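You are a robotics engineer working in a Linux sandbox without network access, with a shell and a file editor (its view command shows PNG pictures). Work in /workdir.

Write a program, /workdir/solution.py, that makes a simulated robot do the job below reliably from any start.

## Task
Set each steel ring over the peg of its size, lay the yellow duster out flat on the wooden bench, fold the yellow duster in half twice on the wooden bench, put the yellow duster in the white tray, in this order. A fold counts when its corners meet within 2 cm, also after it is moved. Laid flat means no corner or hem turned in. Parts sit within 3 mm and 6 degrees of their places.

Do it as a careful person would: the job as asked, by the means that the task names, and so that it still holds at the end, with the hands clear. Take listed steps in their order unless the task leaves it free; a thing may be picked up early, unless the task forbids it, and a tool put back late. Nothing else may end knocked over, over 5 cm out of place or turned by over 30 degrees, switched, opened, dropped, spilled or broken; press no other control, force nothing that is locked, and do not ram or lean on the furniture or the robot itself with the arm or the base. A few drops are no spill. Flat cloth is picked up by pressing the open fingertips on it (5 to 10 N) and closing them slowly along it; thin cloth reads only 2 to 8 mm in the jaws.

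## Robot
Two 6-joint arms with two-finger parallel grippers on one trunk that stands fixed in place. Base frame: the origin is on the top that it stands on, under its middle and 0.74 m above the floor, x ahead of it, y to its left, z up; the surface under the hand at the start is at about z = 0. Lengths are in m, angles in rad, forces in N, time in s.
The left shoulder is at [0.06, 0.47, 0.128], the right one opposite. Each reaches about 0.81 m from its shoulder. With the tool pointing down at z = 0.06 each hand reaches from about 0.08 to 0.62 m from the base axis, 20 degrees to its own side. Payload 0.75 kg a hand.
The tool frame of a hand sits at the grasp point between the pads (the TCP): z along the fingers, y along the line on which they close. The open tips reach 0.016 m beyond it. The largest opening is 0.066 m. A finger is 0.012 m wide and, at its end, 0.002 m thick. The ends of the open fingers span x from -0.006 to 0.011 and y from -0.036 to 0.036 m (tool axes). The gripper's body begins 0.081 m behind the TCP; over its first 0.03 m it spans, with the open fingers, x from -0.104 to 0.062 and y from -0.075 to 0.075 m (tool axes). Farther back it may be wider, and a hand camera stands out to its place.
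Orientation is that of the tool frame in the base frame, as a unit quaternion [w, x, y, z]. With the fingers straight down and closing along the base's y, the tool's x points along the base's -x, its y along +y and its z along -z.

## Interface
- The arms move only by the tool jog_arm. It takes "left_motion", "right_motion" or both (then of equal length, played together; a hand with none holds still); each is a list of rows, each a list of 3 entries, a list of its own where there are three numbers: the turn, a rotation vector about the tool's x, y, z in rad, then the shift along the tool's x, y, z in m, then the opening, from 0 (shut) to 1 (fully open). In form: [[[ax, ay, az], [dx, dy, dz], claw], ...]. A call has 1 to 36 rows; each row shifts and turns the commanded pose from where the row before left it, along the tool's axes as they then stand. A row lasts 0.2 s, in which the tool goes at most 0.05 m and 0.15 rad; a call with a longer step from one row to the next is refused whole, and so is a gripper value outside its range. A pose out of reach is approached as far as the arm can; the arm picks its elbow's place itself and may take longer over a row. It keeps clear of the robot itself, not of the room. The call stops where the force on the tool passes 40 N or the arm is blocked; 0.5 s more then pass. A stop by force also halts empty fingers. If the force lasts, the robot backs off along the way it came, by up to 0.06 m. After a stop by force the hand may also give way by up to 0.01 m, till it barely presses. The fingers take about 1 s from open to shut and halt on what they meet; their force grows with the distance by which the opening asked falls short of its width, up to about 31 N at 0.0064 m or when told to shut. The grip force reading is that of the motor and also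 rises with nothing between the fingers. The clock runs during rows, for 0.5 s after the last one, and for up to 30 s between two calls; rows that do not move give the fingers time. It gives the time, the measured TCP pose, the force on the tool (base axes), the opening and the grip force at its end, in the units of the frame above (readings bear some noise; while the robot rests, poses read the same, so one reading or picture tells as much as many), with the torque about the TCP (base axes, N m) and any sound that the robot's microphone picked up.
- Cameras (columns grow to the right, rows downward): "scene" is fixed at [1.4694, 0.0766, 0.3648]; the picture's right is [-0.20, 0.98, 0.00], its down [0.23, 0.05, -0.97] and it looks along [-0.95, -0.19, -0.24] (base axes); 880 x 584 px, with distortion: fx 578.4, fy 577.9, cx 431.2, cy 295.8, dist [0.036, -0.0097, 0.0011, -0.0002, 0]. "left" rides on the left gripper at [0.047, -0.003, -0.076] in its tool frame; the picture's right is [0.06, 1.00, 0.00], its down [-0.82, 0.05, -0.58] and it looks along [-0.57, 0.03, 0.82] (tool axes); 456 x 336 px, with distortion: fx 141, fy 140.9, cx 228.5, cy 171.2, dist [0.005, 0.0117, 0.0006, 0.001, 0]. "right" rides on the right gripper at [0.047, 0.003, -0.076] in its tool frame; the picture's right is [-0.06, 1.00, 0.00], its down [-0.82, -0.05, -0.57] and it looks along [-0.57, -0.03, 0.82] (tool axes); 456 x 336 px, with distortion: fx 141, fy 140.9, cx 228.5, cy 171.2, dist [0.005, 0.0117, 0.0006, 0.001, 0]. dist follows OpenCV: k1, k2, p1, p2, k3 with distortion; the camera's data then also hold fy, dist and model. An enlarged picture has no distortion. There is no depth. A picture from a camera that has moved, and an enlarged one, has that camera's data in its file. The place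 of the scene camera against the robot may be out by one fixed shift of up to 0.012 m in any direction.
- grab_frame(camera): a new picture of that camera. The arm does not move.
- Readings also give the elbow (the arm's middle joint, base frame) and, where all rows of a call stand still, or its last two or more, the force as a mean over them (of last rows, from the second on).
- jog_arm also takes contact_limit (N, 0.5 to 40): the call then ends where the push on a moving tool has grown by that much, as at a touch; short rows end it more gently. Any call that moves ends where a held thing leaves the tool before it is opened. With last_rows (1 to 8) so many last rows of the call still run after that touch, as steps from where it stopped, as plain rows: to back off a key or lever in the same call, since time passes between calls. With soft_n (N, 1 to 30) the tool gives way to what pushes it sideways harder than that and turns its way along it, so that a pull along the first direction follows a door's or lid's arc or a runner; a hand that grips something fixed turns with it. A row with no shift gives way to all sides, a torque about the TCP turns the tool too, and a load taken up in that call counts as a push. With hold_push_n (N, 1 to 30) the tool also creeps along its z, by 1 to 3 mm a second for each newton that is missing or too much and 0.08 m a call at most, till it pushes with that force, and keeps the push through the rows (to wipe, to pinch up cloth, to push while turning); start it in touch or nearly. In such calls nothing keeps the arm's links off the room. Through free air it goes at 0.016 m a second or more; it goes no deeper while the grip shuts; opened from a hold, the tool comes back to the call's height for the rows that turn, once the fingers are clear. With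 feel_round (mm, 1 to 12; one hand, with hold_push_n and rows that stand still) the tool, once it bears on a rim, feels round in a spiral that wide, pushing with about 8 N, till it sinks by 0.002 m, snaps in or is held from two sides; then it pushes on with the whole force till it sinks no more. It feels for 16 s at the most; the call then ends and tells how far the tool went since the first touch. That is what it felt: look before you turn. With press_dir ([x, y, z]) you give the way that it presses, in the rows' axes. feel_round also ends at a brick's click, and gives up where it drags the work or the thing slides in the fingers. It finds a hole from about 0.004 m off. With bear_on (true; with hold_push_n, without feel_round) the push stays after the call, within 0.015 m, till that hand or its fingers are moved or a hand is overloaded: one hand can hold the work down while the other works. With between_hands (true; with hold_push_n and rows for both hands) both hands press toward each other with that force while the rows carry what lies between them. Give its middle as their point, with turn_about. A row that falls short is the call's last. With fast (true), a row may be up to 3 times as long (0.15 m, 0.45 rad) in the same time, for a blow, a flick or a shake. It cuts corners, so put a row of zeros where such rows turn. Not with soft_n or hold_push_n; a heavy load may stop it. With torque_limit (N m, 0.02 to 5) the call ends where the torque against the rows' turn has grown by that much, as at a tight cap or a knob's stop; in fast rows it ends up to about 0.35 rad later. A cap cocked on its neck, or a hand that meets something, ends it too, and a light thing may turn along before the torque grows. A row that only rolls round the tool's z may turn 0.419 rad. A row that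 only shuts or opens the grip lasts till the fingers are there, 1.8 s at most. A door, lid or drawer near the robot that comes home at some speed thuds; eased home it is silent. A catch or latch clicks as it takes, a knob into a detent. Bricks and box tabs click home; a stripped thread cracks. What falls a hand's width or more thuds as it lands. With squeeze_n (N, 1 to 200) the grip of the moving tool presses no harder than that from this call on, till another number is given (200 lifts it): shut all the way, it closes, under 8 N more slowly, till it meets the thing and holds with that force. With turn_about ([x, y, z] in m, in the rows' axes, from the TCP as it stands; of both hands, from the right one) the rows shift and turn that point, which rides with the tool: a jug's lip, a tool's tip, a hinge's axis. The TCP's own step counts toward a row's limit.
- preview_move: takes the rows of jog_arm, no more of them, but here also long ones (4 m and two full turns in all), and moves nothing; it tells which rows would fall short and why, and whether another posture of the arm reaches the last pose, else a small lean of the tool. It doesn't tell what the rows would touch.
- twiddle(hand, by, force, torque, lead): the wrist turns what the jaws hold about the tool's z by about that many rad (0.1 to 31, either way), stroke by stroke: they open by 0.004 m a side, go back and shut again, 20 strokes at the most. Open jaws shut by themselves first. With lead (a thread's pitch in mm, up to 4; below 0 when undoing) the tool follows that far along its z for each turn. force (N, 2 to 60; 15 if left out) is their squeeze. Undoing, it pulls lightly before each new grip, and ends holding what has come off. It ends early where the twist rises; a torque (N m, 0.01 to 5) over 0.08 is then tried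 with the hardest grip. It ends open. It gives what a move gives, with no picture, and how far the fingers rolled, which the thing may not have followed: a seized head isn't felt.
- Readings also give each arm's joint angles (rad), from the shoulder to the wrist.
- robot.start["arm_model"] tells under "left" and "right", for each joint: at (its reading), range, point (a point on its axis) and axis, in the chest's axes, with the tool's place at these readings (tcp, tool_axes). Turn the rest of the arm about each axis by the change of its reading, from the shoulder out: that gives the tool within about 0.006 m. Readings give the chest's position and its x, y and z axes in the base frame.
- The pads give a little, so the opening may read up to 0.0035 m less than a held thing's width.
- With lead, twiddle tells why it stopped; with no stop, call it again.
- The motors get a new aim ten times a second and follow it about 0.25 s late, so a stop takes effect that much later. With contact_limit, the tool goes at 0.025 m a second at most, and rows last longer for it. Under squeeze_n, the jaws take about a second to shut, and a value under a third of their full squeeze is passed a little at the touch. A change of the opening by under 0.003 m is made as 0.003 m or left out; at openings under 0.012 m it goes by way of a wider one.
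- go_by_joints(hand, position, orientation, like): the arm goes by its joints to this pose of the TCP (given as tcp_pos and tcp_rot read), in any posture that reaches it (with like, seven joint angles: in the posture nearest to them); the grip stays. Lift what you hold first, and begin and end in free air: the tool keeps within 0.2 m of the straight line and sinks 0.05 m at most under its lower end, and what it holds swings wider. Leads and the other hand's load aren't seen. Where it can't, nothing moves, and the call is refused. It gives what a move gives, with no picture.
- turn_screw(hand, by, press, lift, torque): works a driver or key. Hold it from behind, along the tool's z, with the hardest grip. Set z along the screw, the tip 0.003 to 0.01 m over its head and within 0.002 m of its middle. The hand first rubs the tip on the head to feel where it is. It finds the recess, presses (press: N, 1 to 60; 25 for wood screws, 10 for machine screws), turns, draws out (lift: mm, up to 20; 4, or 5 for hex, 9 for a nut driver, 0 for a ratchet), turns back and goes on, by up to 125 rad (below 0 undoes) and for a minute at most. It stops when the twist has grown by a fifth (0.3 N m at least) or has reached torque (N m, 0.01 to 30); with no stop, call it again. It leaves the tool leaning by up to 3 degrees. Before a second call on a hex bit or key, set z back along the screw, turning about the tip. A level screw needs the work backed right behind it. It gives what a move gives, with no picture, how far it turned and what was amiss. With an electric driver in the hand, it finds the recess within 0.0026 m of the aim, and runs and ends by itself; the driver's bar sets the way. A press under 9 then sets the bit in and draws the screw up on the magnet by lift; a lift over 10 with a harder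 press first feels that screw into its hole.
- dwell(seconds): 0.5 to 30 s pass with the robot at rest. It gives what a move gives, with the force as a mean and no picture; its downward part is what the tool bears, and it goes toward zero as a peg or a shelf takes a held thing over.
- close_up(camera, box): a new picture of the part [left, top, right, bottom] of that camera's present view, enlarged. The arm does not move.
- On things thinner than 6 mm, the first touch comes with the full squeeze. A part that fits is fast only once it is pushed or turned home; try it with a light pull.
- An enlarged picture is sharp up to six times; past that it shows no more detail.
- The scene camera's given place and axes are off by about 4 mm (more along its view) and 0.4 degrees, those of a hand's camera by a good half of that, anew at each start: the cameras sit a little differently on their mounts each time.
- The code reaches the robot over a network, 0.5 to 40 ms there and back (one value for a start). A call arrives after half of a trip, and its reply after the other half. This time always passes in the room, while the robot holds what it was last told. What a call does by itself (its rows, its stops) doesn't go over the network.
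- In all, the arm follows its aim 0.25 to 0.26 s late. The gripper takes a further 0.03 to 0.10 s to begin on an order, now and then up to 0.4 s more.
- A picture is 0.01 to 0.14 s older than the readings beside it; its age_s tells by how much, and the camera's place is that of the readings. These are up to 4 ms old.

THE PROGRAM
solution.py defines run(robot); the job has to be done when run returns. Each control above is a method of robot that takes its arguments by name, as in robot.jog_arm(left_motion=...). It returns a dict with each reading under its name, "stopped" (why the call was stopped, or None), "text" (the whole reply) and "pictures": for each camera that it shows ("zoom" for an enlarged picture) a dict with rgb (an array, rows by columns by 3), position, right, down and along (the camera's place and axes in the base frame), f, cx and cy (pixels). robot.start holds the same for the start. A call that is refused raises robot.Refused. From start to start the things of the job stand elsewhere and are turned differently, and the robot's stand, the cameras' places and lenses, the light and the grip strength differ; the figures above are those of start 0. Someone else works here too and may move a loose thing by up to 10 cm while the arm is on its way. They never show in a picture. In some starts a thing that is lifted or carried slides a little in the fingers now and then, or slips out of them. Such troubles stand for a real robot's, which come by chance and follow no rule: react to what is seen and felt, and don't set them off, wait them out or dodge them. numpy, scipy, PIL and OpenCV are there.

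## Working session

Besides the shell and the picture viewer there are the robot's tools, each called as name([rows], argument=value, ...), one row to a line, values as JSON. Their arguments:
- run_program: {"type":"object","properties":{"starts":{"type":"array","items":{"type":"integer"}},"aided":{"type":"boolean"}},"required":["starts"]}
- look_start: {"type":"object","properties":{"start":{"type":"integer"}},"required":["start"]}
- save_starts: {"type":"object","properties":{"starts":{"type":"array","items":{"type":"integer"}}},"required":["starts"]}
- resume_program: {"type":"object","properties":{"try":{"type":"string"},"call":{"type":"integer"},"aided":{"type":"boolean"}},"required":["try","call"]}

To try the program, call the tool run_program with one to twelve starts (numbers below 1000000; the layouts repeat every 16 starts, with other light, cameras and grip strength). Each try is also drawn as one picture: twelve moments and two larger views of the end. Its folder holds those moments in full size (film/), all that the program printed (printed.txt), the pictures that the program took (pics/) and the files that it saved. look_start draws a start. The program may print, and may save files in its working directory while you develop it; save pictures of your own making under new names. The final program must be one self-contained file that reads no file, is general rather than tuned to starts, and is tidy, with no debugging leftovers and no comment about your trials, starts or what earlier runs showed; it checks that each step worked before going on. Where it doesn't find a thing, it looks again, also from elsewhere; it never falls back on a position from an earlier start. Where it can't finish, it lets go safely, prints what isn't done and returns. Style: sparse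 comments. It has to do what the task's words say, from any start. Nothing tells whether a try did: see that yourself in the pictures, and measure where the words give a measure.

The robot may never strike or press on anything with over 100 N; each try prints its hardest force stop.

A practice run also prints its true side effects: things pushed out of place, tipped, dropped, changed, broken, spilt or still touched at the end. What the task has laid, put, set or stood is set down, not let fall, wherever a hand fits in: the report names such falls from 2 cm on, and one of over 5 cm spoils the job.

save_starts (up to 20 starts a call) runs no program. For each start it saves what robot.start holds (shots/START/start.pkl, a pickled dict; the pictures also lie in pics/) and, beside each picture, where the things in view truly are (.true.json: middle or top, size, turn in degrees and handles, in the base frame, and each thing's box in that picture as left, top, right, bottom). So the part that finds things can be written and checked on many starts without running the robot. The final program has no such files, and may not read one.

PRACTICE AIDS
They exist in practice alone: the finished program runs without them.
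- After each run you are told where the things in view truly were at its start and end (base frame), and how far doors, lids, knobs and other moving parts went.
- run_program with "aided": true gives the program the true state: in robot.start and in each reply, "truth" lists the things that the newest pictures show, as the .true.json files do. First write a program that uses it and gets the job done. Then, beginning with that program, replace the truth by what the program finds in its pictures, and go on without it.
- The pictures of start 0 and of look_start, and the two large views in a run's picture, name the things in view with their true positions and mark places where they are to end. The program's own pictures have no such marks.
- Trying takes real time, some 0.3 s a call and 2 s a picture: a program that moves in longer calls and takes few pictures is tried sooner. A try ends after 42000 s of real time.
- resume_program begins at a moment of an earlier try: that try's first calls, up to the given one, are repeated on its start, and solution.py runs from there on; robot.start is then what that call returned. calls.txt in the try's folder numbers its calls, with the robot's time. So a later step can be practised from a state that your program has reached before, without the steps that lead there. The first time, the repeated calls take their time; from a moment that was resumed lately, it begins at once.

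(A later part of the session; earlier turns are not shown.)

```bash
cd /workdir; ls; wc -l src/* exp/*; cat build.sh
```

```text
build.sh
exp
pics
runs
shots
solution.py
src
start0
tools_m.py
   514 src/cloth.py
   372 src/cloth_v2.py
   451 src/cloth_v3.py
   483 src/cloth_v4.py
   324 src/core.py
   152 src/core_old.py
   273 src/core_v1.py
   114 src/dev.py
   369 src/rings.py
   312 src/rings_v1.py
   300 src/see.py
   151 src/see_old.py
   291 src/see_v1.py
   173 src/sheet.py
     8 exp/apex.py
    35 exp/blunt.py
    26 exp/cl0.py
    65 exp/cl1.py
    22 exp/e1.py
    22 exp/e2.py
    21 exp/e3.py
    36 exp/e4.py
   162 exp/e5.py
   174 exp/e6.py
    33 exp/fit0.py
    17 exp/folds.py
    15 exp/folds2.py
    20 exp/irons.py
    20 exp/joints.py
    16 exp/lays.py
    89 exp/lib0.py
    11 exp/lips.py
    27 exp/m1.py
    90 exp/mock.py
    14 exp/mockres.py
    11 exp/modes.py
    24 exp/off.py
    28 exp/r1.py
     8 exp/r2.py
    22 exp/r3.py
     5 exp/r4.py
    19 exp/res.py
    22 exp/ridge.py
    22 exp/ridge2.py
    13 exp/ridge3.py
     8 exp/rolls.py
    17 exp/seq.py
    14 exp/shear.py
    15 exp/stow.py
    38 exp/stows.py
     5 exp/sub.py
    14 exp/sunk.py
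    28 exp/t1.py
    13 exp/tamp.py
    19 exp/tamp2.py
    15 exp/tips.py
    21 exp/tips2.py
    14 exp/trails.py
    29 exp/util.py
    53 exp/x.py
  5679 total
#!/bin/sh
# build.sh MAIN
cd /workdir && cat src/core.py src/dev.py src/see.py src/sheet.py src/rings.py src/cloth.py $1 > solution.py
```

```bash
cd /workdir; cat src/cloth.py
```

```text
NEAR = 0.15
AHEAD, LEFT = level(0.0), level(np.pi / 2)
LOOKOUTS = ((0.3, 0.1), (0.55, 0.1), (0.5, 0.35), (0.4, -0.15))
HOLDS = 0.0008
STYLES = {"plain": (0.008, [(0.0, 0.06)]), "wipe": (0.009, [(0.022, 0.003), (0.03, 0.055)]),
          "long": (0.009, [(0.04, 0.0), (0.048, 0.055)]), "topple": (0.018, [(0.015, -0.004), (0.036, -0.012), (0.04, 0.05)])}


def across(hand, corner, forward):
    """The yaw that closes the jaws along a corner's middle line and points most nearly forward."""
    yaws = heading(corner.inward) + np.array([0.5, -0.5]) * np.pi
    return max(yaws, key=lambda yaw: level(yaw) @ forward - 9 * (abs(wrap(yaw - hand.bearing(corner.tip))) > 2.6))


def tips_at(hand, point, yaw, tilt=0.0, roll=0.0, give=BOTH):
    """A pose with the lower edge of the fingertips at the point."""
    pose = hand.pose(np.array(point), yaw, tilt, TIP * UP, 0.006, roll, give)
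    return moved(pose, -axes_of(pose)[:, 0] * np.clip(0.025 * pose[4], -0.005, 0.005))


def over(hand, corner, forward, depth, lean=0.0):
    """A pose with the fingertips that far inside a corner, the outer one lower by the lean."""
    yaw = across(hand, corner, forward)
    roll = lean * np.sign(level(yaw + np.pi / 2) @ corner.inward)
    return tips_at(hand, corner.tip + depth * corner.inward, yaw, 0.0, roll, give=TILT)


def strain(hand, corner, forward):
    """How far the tool has to tilt to pinch a corner."""
    with suppress(Trouble):
        if norm((corner.tip - hand.shoulder)[:2]) > 0.21:
            return abs(over(hand, corner, forward, 0.01)[4])
    return np.pi


class Duster:
    """Lays the duster flat, folds it twice and puts it in the tray."""

    def __init__(self, body, survey, lane):
        self.body, self.survey, self.lane = body, survey, lane
        self.spot = np.array([0.46, lane, 0.0])
        self.floor = {hand: 0.001 for hand in body.hands}
        self.depth = {}
        self.folds = 0
        self.smoothed = False
        self.lays = 0
        self.failures = 0
        self.hung_by = None
        self.tray = None
        self.done = False

    def run(self):
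        for _ in range(50):
            try:
                self.step(self.overview())
                self.failures = 0
            except Trouble as trouble:
                self.failures += 1
                pass  # PRINT
                log('TROUBLE', trouble)  # dev
                self.let_go()
            if self.done:
                return

    def step(self, sheet):
        size = sides(sheet.frame())
        dev_sheet(self, sheet)  # dev
        if sheet.area > 0.9 and size.min() > 0.27 and self.failures < 2:
            self.folds = 0
            self.smooth(sheet)
        elif self.folds == 1 and size[0] < 0.19 and size[1] < 0.33 and sheet.area > 0.36 and self.failures < 2:
            self.second_fold(sheet)
        elif self.folds == 2 and size.max() < 0.21 and sheet.area > 0.17 and self.failures < 2:
            if self.in_tray(sheet.outline, 0.012).all():
                self.done = True
            elif self.in_tray(sheet.outline, 0.03).any():
                self.spread(sheet)
            else:
                self.stow(sheet)
        else:
            self.spread(sheet)

    def smooth(self, sheet):
        """Irons blunt corners, turns the duster over if they stay blunt, and folds it once it lies flat."""
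        left, right = self.body.hands
        corners = self.measure(sheet)
        slack = max(0, self.lays - V['lays'])
        blunt = [index for index, corner in enumerate(corners) if corner.flaw > V['blunt'] + 2 * slack]
        straight = (sheet.area > 0.955 - 0.01 * slack and sides(corners).min() > 0.279 - 0.003 * slack
                    and max(sheet.hem(side).max() for side in range(4)) < 0.009 + 0.002 * slack)
        if blunt and not self.smoothed:
            self.smoothed = True
            for index in blunt:
                self.iron((right, left)[index // 2], corners[index])
        elif not straight:
            self.spread(sheet)
        elif blunt:
            self.lay_again(corners[2], corners[1])
        else:
            self.first_fold(sheet, corners)

    def look(self, spot, distance):
        hand = self.body.left
        pose = hand.pose(spot, -np.pi / 2, 0.0, eye(distance, 0.13), give=BOTH)
        self.bring(hand, pose, 0.1, grip=JAW, hold=1)
        return self.body.picture(hand, spot, 0.75 / distance)

    def bring(self, hand, pose, height, **options):
        """Travels with one hand; the other gets out of the way unless it holds the duster."""
        if self.body.other(hand).grip:
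            self.part()
            self.body.alone(hand, pose, height, **options)
        else:
            self.body.travel({hand: pose}, height, **options)

    def part(self):
        """Draws the right hand off sideways where the two stand too close to turn."""
        left, right = self.body.hands
        gap = at(right.aim - left.aim, 0.0)
        if norm(gap) < 0.2:
            lifted = moved(right.aim, 0.02 * unit(gap) + max(0.0, 0.08 - right.aim[2]) * UP)
            self.body.move({right: [lifted, moved(lifted, -0.22 * LEFT)]})

    def overview(self):
        DEV['tag'] = f'over{self.folds}'  # dev
        for spot in (self.spot, *(at(place, 0.0) for place in LOOKOUTS)):
            with suppress(Trouble):
                for distance in ((0.5, 0.44, 0.32)[self.folds], 0.5, 0.53):
                    sheet = Sheet(self.look(spot, distance), spot, 0.3, 0.002 + 0.002 * self.folds)
                    spot = self.spot = sheet.middle
                    if sheet.whole:
                        break
                return sheet
        raise Trouble("the duster is not to be seen")

    def inspect(self, guesses):
        """Looks straight down on {hand: corner}; gives (hand, sheet, corner) for each that shows."""
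        body, found = self.body, []
        body.travel({hand: hand.pose(guess.tip, -hand.sign * np.pi / 2, spot=eye(0.2, 0.05), give=BOTH)
                     for hand, guess in guesses.items()}, grip=JAW, hold=1)
        for hand, guess in guesses.items():
            DEV['tag'] = f'inspect{self.folds}'  # dev
            centre = guess.tip + 0.03 * guess.inward
            sheet = Sheet(body.picture(hand, centre, 2.0), centre, 0.1, 0.002 + 0.002 * self.folds)
            found.append((hand, sheet, sheet.square(guess)))
        return [sighting for sighting in found if sighting[2]]

    def measure(self, sheet):
        """The four corners by a close look at each; the two views of them also tell the arms' errors."""
        left, right = self.body.hands
        rough, marks, flaws = sheet.squared(), {}, {}
        for indices in ({right: 1, left: 2}, {right: 0, left: 3}):
            for hand, close, corner in self.inspect({hand: rough[index] for hand, index in indices.items()}):
                index = indices[hand]
                marks[index], flaws[index] = Mark(np.r_[at(corner.tip, sheet.z), 0.0], sheet.z, 0.001), corner.flaw
                self.survey.add(close.view, marks[index], at(corner.tip, sheet.z))
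                if rough[index].flaw < 99:
                    self.survey.add(sheet.view, marks[index], at(rough[index].tip, sheet.z))
        self.survey.solve()
        corners = [Corner(marks[index].place, guess.edges, flaws[index]) if index in marks else Corner(guess.tip, guess.edges, 99.0)
                   for index, guess in enumerate(rough)]
        dev_measure(self, sheet, rough, corners)  # dev
        return corners

    def follow(self, legs, **options):
        """Moves the hands that hold the duster along a list of {hand: pose}."""
        if not self.body.move({hand: [leg[hand] for leg in legs] for hand in legs[0]}, **options):
            raise Trouble("the duster slipped or an arm was held up")

    def let_go(self):
        """Clears the empty hands away, lowers what the others hold and opens them."""
        body = self.body
        holding = [hand for hand in body.hands if hand.grip < 0.1]
        middle = np.mean([hand.tips for hand in holding or body.hands], 0)
        if holding and middle[2] > 0.075:
            with suppress(Trouble):
                for hand in set(body.hands) - set(holding):
                    body.travel({hand: hand.rest})
            shift = at(np.clip(middle[:2] - [0.7 * middle[2], 0], [0.2, self.lane - 0.1], [0.42, self.lane + 0.15]) - middle[:2], 0.0)
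            with suppress(Trouble):
                self.follow([{hand: tips_at(hand, at(hand.tips + shift, 0.04), *hand.aim[3:5]) for hand in holding}])
            self.spot = at(middle + shift, 0.0) + 0.08 * AHEAD
        with suppress(Trouble):
            if holding:
                body.move({hand: hand.aim for hand in holding}, grip=0.03)
            for hand in body.hands:
                body.rise(hand, 0.08)
            self.part()
            if body.right.aim[1] > -0.3:
                body.travel({body.right: body.right.rest}, grip=JAW)

    def take(self, corners, forward, opening=0.033, aside=0.0):
        """Looks closely at {hand: corner} and pinches each, or the place that far along its edge."""
        body, seen, places = self.body, dict(corners), {}
        for attempt in range(3):
            looks = {}
            for hand, corner in corners.items():
                place = corner.beside(forward[hand], aside)
                centre = (place.tip + corner.tip) / 2 + 0.015 * place.inward
                looks[hand] = centre, hand.pose(centre, across(hand, place, forward[hand]), spot=eye(0.19 + aside, 0.17 + aside), give=BOTH)
            body.travel({hand: pose for hand, (centre, pose) in looks.items()}, grip=JAW, hold=1)
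            for hand, corner in corners.items():
                DEV['tag'] = f"take {DEV['step']}"  # dev
                sheet = Sheet(body.picture(hand, looks[hand][0], 2.0), corner.beside(forward[hand], aside).tip, 0.12)
                seen[hand] = sheet.near(corner.tip, 0.045)
                if seen[hand] is None:
                    raise Trouble("a corner of the duster is not where it was")
                dev_tip(hand, corner, seen[hand])  # dev
                places[hand] = sheet.beside(seen[hand], forward[hand], aside)
            self.pinch({hand: places[hand] for hand in corners}, forward, opening, opening - 0.004, 0.0013, 6.5 + 1.5 * attempt)
            corners = {hand: seen[hand] for hand in corners if hand.width < HOLDS}
            if not corners:
                return seen
            opening += 0.004
        body.move({hand: hand.aim for hand in corners}, grip=0.03)
        raise Trouble("the duster cannot be pinched there")

    def press(self, poses, opening, layers, push):
        """Sets the open fingertips down at {hand: pose} until they push that hard."""
        body = self.body
        body.ease({hand: moved(pose, (0.008 + 0.003 * layers) * UP) for hand, pose in poses.items()}, 0.003, grip=opening)
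        body.move({hand: moved(hand.aim, (pose[2] + 0.001 * layers + self.floor[hand] - hand.now[2]) * UP)
                   for hand, pose in poses.items()}, speed=0.04)
        for _ in range(6):
            light = [hand for hand in poses if hand.force[2] < push]
            if light:
                body.move({hand: moved(hand.aim, -(push + 2.0 - max(2.0, hand.force[2])) / 2700 * UP) for hand in light})
        DEV['info'] = {hand: f'off {((hand.now - pose)[:3] * 1000).round(1)} roll {(hand.now - pose)[5] * 1000:.0f}/{pose[5] * 1000:.0f} tilt {pose[4]:.2f} F {hand.force[2]}' for hand, pose in poses.items()}  # dev

    def stroke(self, paths, openings):
        """Works the jaws slowly while the hands, from where they press, move as {hand: poses} do."""
        tracks = {hand: [(hand.aim + pose - path[0], opening / JAW) for pose, opening in zip(path, openings)]
                  for hand, path in paths.items()}
        if not self.body.play({hand: track[1:] + 2 * track[-1:] for hand, track in tracks.items()}):
            self.body.move({hand: hand.aim for hand in paths}, grip=openings[-1])

    def pinch(self, corners, forward, opening, depth, step, push):
        """Pushes the duster's edge up with the outer finger, which stands a step lower, shuts that far inside, and lifts."""
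        openings = np.linspace(opening, 0.0, int(opening / 0.006) + 2)
        paths = {hand: [over(hand, corner, forward[hand], np.interp(width, (0, opening), (depth, opening / 2 - 0.004)), lean=step / max(width, 0.028))
                        for width in openings] for hand, corner in corners.items()}
        self.press({hand: path[0] for hand, path in paths.items()}, opening, 1 + 2 * self.folds, push)
        for hand, path in paths.items():
            self.depth[hand] = 0.65 * opening
            if not self.folds:
                self.floor[hand] = np.clip(hand.now[2] - path[0][2] - 0.0003, self.floor[hand] - 0.006, self.floor[hand] + 0.002)
        self.stroke(paths, openings)
        lead = 0.0 if self.folds else 0.025
        self.body.move({hand: [moved(hand.aim, 0.016 * UP + lead / 6 * corner.inward), moved(hand.aim, 0.05 * UP + lead * corner.inward)]
                        for hand, corner in corners.items()}, speed=0.1)
        for hand in paths: dev_pinch(self.body, hand, opening, f'step {step * 1000:.1f} ' + DEV['info'][hand])  # dev

    def gather(self, hand, point, yaw, opening):
        """Pinches up what lies under the open fingers."""
        pose = tips_at(hand, point, yaw, give=TILT)
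        self.body.alone(hand, moved(pose, 0.06 * UP), 0.1)
        self.press({hand: pose}, opening, 4, 8.0)
        self.stroke({hand: [pose] * 11}, np.linspace(opening, 0.0, 11))
        self.body.shift(hand, 0.06 * UP, speed=0.08)
        dev_pinch(self.body, hand, opening, DEV['info'][hand])  # dev
        if hand.width < HOLDS:
            raise Trouble("the duster cannot be pinched there")

    def set_down(self, poses, outward, style):
        """Lowers what the hands hold to just over {hand: pose}, opens them and tips the raised edge over outward."""
        body = self.body
        lift, legs = STYLES[style]
        poses = {hand: moved(pose, (lift + self.floor[hand]) * UP - 0.55 * lift * outward[hand]) for hand, pose in poses.items()}
        self.follow([{hand: moved(pose, 0.012 * UP) for hand, pose in poses.items()}], speed=0.12)
        self.follow([{hand: moved(pose, (hand.aim - hand.now)[:3]) for hand, pose in poses.items()}], speed=0.08)
        dev_down(body, poses)  # dev
        body.move({hand: hand.aim for hand in poses}, grip=0.014 + max(hand.width for hand in poses))
        legs = [{hand: moved(hand.aim, run * outward[hand] + rise * UP) for hand in poses} for run, rise in legs]
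        body.move({hand: [leg[hand] for leg in legs] for hand in poses}, speed=0.08)

    def iron(self, hand, corner):
        """Pins the duster with one finger, skims the other out over a corner and presses its tip flat."""
        DEV['step'] = 'iron'  # dev
        steps = [(width, -V['skim']) for width in np.linspace(0.012, 0.055, 7)]
        for width in V['tamps']:
            steps += 2 * [(width, -V['skim'])] + V['dwell'] * [(width, V['tamp'])]
        path = [over(hand, corner, level(hand.bearing(corner.tip)), 0.068 - width / 2, lean) for width, lean in steps]
        self.bring(hand, moved(path[0], 0.04 * UP), 0.07, grip=steps[0][0])
        self.press({hand: path[0]}, steps[0][0], 1, 5.0)
        self.stroke({hand: path}, [width for width, lean in steps])
        log('IRON', hand.side, (corner.tip[:2] * 1000).round(), round(corner.flaw), DEV['info'][hand], hand.force, 'roll', round(hand.now[5], 3), round(path[-1][5], 3))  # dev
        dev_tamp(self.body, hand, corner)  # dev
        self.body.shift(hand, 0.05 * UP, speed=0.1)

    def spread(self, sheet):
        left, right = self.body.hands
        folded, self.folds = self.folds, 0
        pairs = []
        for ours, theirs in permutations(sheet.corners, 2):
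            hem, length = unit(ours.tip - theirs.tip), norm(ours.tip - theirs.tip)
            facing = min((theirs.edges @ hem).max(), (ours.edges @ -hem).max())
            if 0.24 < length < 0.31 and hem[1] > -0.1 and facing > 0.9 and max(ours.flaw, theirs.flaw) < 4.8:
                cost = ours.flaw + theirs.flaw + 100 * max(0.0, SIDE - 0.005 - length) + 2 * (1 - hem[1]) - 4 * (ours.tip + theirs.tip)[0]
                if max(strain(left, ours, -hem), strain(right, theirs, hem)) < 0.6:
                    pairs.append((cost, ours, theirs))
        if pairs and self.failures < 2 and not folded:
            self.lay_again(*min(pairs, key=lambda pair: pair[0])[1:])
            return
        hung_by, self.hung_by = self.hung_by, None
        toward = level(left.bearing(sheet.middle))
        corners = [corner for corner in sheet.corners if strain(left, corner, toward) < 0.5 and corner.flaw < 9]
        if not corners or folded or self.failures % 3 == 2 or self.in_tray(sheet.outline, 0.03).any():
            self.shake_out(sheet)
            return

        def cost(corner):
            reach = max(0.0, norm(corner.tip - left.shoulder) - 0.42)
            return corner.flaw + 30 * reach - (15 * norm(corner.tip - sheet.middle) if hung_by is None else 70 * norm(corner.tip - hung_by))

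        corner = min(corners, key=cost)
        DEV['step'] = 'first'  # dev
        aside = corner.flaw < 4 and sheet.area > 0.36 and not self.failures
        self.take({left: corner}, {left: toward}, *((0.042, 0.05) if aside else (0.036,)))
        self.trail(left)
        self.open_up()

    def lay_again(self, ours, theirs):
        left, right = self.body.hands
        hem = unit(ours.tip - theirs.tip)
        DEV['step'] = 'pair'  # dev
        seen = self.take({left: ours, right: theirs}, {left: -hem, right: hem})
        self.lay_out(norm(seen[left].tip - seen[right].tip))

    def shake_out(self, sheet):
        """Hangs the duster up by its middle, so that a corner comes to show."""
        point = sheet.deepest()
        hand = self.body.left if norm((point - self.body.left.shoulder)[:2]) < 0.62 else self.body.right
        DEV['step'] = 'middle'  # dev
        self.gather(hand, point, hand.bearing(point), 0.055)
        if self.in_tray(sheet.outline, 0.03).any():
            self.follow([{hand: tips_at(hand, at(point, 0.33), hand.aim[3])}])
        self.trail(hand)
        self.let_go()

    def open_up(self):
        """Takes the corner that trails from the left hand, then its neighbour, and lays the duster out."""
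        body, (left, right) = self.body, self.body.hands
        DEV['step'], DEV['tag'] = 'trail', 'trail'  # dev
        spot = at(left.tips, 0.0) - 0.32 * LEFT
        body.travel({right: right.pose(spot, np.pi / 2, 0.0, eye(0.33, 0.1), give=BOTH)}, grip=JAW)
        sheet = Sheet(body.picture(right, spot, 1.8), spot, 0.24)
        dev_cloth('trail')  # dev
        corner = min(sheet.corners, key=lambda corner: corner.flaw - 70 * norm(corner.tip - left.tips), default=None)
        if corner is None or norm(corner.tip - left.tips) < 0.27 or strain(right, corner, level(0.5)) > 0.6:
            log('SHORT')  # dev
            self.let_go()
            return
        corner = self.take({right: corner}, {right: level(0.5)})[right]
        self.hung_by = None
        width = min(0.375, norm(corner.tip - left.tips) - 0.012)
        yaw = np.clip(right.aim[3], -0.3, 0.8)
        self.drape(width, min(0.26, SIDE ** 2 / (width + 0.03) - 0.011), {left: (-1.2, -1.57), right: (yaw, yaw)})
        body.move({left: left.aim}, grip=0.03)

        DEV['step'], DEV['tag'] = 'apex', 'apex'  # dev
        spot = self.spot = np.array([0.3, self.lane, 0.0])
        sheet = Sheet(self.look(spot, 0.42), spot, 0.25)
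        dev_cloth('apex')  # dev
        held = at(right.tips, 0.0)
        corners = [corner for corner in sheet.corners if 0.19 < norm(corner.tip - held) < 0.3 and corner.tip[0] > NEAR + 0.09]
        corner = min(corners, key=lambda corner: corner.flaw - 30 * corner.tip[0], default=None)
        if corner is None:
            raise Trouble("no second corner shows")
        corner = self.take({left: corner}, {left: unit(held - corner.tip)})[left]
        self.lay_out(norm(corner.tip - held) + 0.018)

    def trail(self, hand):
        """Lets the duster hang from one hand and draws it out on the bench, so that a corner trails."""
        yaw = -hand.sign * np.pi / 2
        start = hand.tips
        path = [((start[0] + 0.27) / 2, start[1], 0.2, 0.3), (0.27, -0.12 * hand.sign, 0.43, 0.9), (0.26, -0.13 * hand.sign, 0.4, 0.9),
                (0.25, 0.02 * hand.sign, 0.34, 0.7), (0.25, 0.2 * hand.sign, 0.19, 0.5), (0.25, 0.38 * hand.sign, 0.04, 0.4)]
        if hand is self.body.right:
            path = path[:3] + [(0.25, 0.0, 0.2, 0.5), (0.25, -0.1, 0.04, 0.3)]
        self.follow([{hand: tips_at(hand, point[:3], yaw, point[3])} for point in path], speed=0.2)
        self.hung_by = at(hand.tips, 0.0)
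        self.spot = self.hung_by - 0.13 * hand.sign * LEFT

    def drape(self, width, length, yaws):
        """Hangs the duster between the hands and draws it down on the bench toward the robot."""
        def both(x, z, share, tilt):
            return {hand: tips_at(hand, (x, self.lane + hand.sign * width / 2, z), np.interp(share, (0, 1), yaws[hand]),
                                  tilt * abs(np.sin(yaws[hand][0]))) for hand in yaws}

        knee = NEAR + length - 0.047
        middle = np.mean([hand.tips[0] for hand in yaws])
        self.follow([both((middle + 0.35) / 2, 0.16, 0, 0.3), both(knee + 0.03, length + 0.06, 0, 0.7),
                     both(knee + 0.17, length + 0.055, 0, 0.9)], hold=1)
        dev_hang(self.body)  # dev
        self.follow([both(knee + 0.18, length + 0.024, 0, 0.9), both(knee, length - 0.037, 0.15, 0.7),
                     both((knee + NEAR) / 2 + 0.01, length / 2, 0.55, 0.4), both(NEAR + 0.025, 0.035, 1, 0.1)], speed=0.15)

    def lay_out(self, hem):
        """Lays the duster out from two corners that were seen that far apart."""
        left, right = self.body.hands
        inset = sum(self.depth.values()) / np.sqrt(2)
        width = min(SIDE - 0.002, hem + 0.055) - inset
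        self.drape(width, SIDE - 0.007, {left: (-1.15, -2.3), right: (1.15, 2.3)})
        corners = {hand: Corner((NEAR, self.lane + hand.sign * (width + inset) / 2), [AHEAD, -hand.sign * LEFT]) for hand in (left, right)}
        self.set_down({hand: tips_at(hand, corner.tip + self.depth[hand] * corner.inward, across(hand, corner, -hand.sign * LEFT))
                       for hand, corner in corners.items()},
                      {hand: -corner.inward for hand, corner in corners.items()}, V['down0'])
        self.spot = np.array([NEAR + SIDE / 2, self.lane, 0.0])
        self.lays, self.smoothed = self.lays + 1, False
        for hand, sheet, corner in self.inspect(corners)[::-1]:
            dev_cloth('laid')  # dev
            self.iron(hand, corner)

    def first_fold(self, sheet, corners):
        left, right = self.body.hands
        DEV['step'] = 'fold1'  # dev
        self.crease({left: halving(sheet, corners, 2), right: halving(sheet, corners, 0)}, V['open1'])
        self.hang(np.array([0.18, 0.045, 0.0]), -AHEAD, V['open1'], V['down1'])

    def second_fold(self, sheet):
        left, right = self.body.hands
        corners = self.measure(sheet)
        DEV['step'] = 'fold2'  # dev
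        if max(corner.flaw for corner in corners) >= 99:
            raise Trouble("a corner of the duster is not where it was")
        self.crease({left: halving(sheet, corners, 1), right: halving(sheet, corners, 3)}, V['open2'])
        self.hang(np.array([0.26, 0.1, 0.0]), LEFT, V['open2'], V['down2'])

    def crease(self, places, opening):
        """Pinches up a ridge at {hand: place}. Close together, the hands stand back to back and lean apart."""
        body, (left, right) = self.body, self.body.hands
        line = places[left] - places[right]
        if norm(line) < 0.065:
            raise Trouble("the folded duster is too narrow")
        close = norm(line) < 0.23
        tilt = next(tilt for tilt in np.arange(0.1 * close, 1.0, 0.02) if 0.062 * np.cos(tilt) - 0.097 * np.sin(tilt) < norm(line) / 2 - 0.01)
        places = {hand: tips_at(hand, place, heading(hand.sign * (line if close else -line)), -tilt, give=TILT) for hand, place in places.items()}
        if close:
            body.travel({hand: np.r_[hand.rest[:3], pose[3:]] for hand, pose in places.items()})
        body.travel({hand: moved(pose, 0.04 * UP) for hand, pose in places.items()}, grip=opening)
        self.press(places, opening, 1 + self.folds, V['push'])
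        dev_ridge(body, 'before', False)  # dev
        openings = np.linspace(opening, 0.0, int(opening / V['pace']) + 1)
        self.stroke({hand: [pose] * len(openings) for hand, pose in places.items()}, openings)
        dev_ridge(body, 'after', True)  # dev
        body.move({hand: moved(hand.aim, 0.06 * UP) for hand in places}, speed=0.08)
        for hand in places: dev_pinch(self.body, hand, opening, DEV['info'][hand])  # dev
        if min(left.width, right.width) < HOLDS:
            raise Trouble("the duster cannot be pinched there")

    def hang(self, end, way, opening, style):
        """Lifts the ridge until both halves hang, and draws them down on the bench that way, the fold leading."""
        left, right = self.body.hands
        middle, half = at(left.tips + right.tips, 0.0) / 2, at(left.tips - right.tips, 0.0) / 2
        swing = (heading(way) - heading(half)) % np.pi - np.pi / 2
        length, grips = (SIDE - opening) / 2, {hand: hand.aim[3:5] for hand in (left, right)}

        def both(point, z, share=1.0):
            return {hand: hand.pose(at(point + hand.sign * turn(share * swing * UP) @ half, z), yaw + share * swing, tilt, TIP * UP, 0.006, give=ROLL)
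                    for hand, (yaw, tilt) in grips.items()}

        knee = end - (length - 0.035) * way
        self.follow([both(middle, length + 0.05, 0.0), both(knee - 0.14 * way, length + 0.05)], speed=0.12, hold=2)
        dev_hang(self.body)  # dev
        self.follow([both(knee - 0.14 * way, length + 0.018), both(knee, length - 0.035), both(end - 0.02 * way, 0.04)], speed=V['laying'])
        self.set_down(both(end, 0.001 + 0.002 * self.folds), dict.fromkeys(grips, way), style)
        self.folds += 1
        self.spot = end - 0.05 * way

    def in_tray(self, points, margin):
        if self.tray is None:
            return np.zeros(len(points), bool)
        return abs((points - self.tray[:3]) @ turn(self.tray[3] * UP)).max(1) < TRAY + margin

    def see_tray(self):
        DEV['tag'] = 'tray'  # dev
        for place in ((0.55, self.lane + 0.25), (0.45, 0.42), (0.55, 0.1)):
            spot = at(place, 0.0)
            self.tray = find_tray(self.look(spot, 0.42), spot, 0.3)
            if self.tray is not None:
                return
        raise Trouble("the tray is not to be seen")

    def stow(self, sheet):
        """Tows the packet by its last fold along the bench and over the tray's rim."""
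        hand = self.body.left
        self.see_tray()
        DEV['step'] = 'stow'  # dev
        for opening, depth, step in (V['stow'], (0.044, 0.038, 0.0027), (0.048, 0.042, 0.002)):
            frame = sheet.squared()
            spot, forward = halving(sheet, frame, 2, 0.0), unit(frame[2].tip - frame[3].tip)
            self.bring(hand, hand.pose(spot, heading(forward), spot=eye(0.26, 0.1), give=BOTH), 0.1, grip=JAW, hold=1)
            DEV['tag'] = 'take stow'  # dev
            close = Sheet(self.body.picture(hand, spot, 1.7), spot, 0.22, 0.005)
            place = Corner(halving(close, close.squared(), 2, 0.0), 2 * [np.cross(forward, UP)])
            self.pinch({hand: place}, {hand: forward}, opening, depth, step, 5.0)
            if hand.width > 2 * HOLDS:
                break
        else:
            raise Trouble("the duster cannot be pinched there")
        way = level(self.tray[3] + np.pi / 2 * np.round((hand.bearing(self.tray) - self.tray[3]) / (np.pi / 2)))
        path = [at(hand.tips, 0.03)] + [at(self.tray[:3] + run * way, z + self.floor[hand])
                                        for run, z in ((-0.33, 0.03), (-0.22, 0.035), (-0.15, 0.06), (-0.08, 0.06), (0.025, 0.04))]
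        tail, legs = at(hand.tips, 0.0) - 0.08 * np.cross(UP, forward), []
        for first, last in zip(path, path[1:]):
            for point in np.linspace(first, last, int(norm(last - first) / 0.02) + 2)[1:]:
                tail = at(point, 0.0) + 0.08 * unit(tail - at(point, 0.0))
                legs.append({hand: tips_at(hand, point, heading(point - tail) - np.pi / 2)})
        self.follow(legs[:10], speed=0.11); dev_hang(self.body); legs = legs[10:]  # dev
        self.follow(legs, speed=0.11)
        self.set_down({hand: tips_at(hand, at(self.tray[:3] + 0.045 * way, 0.008), heading(way) - np.pi / 2)}, {hand: way}, V['down3'])
        self.spot = self.tray[:3]
```

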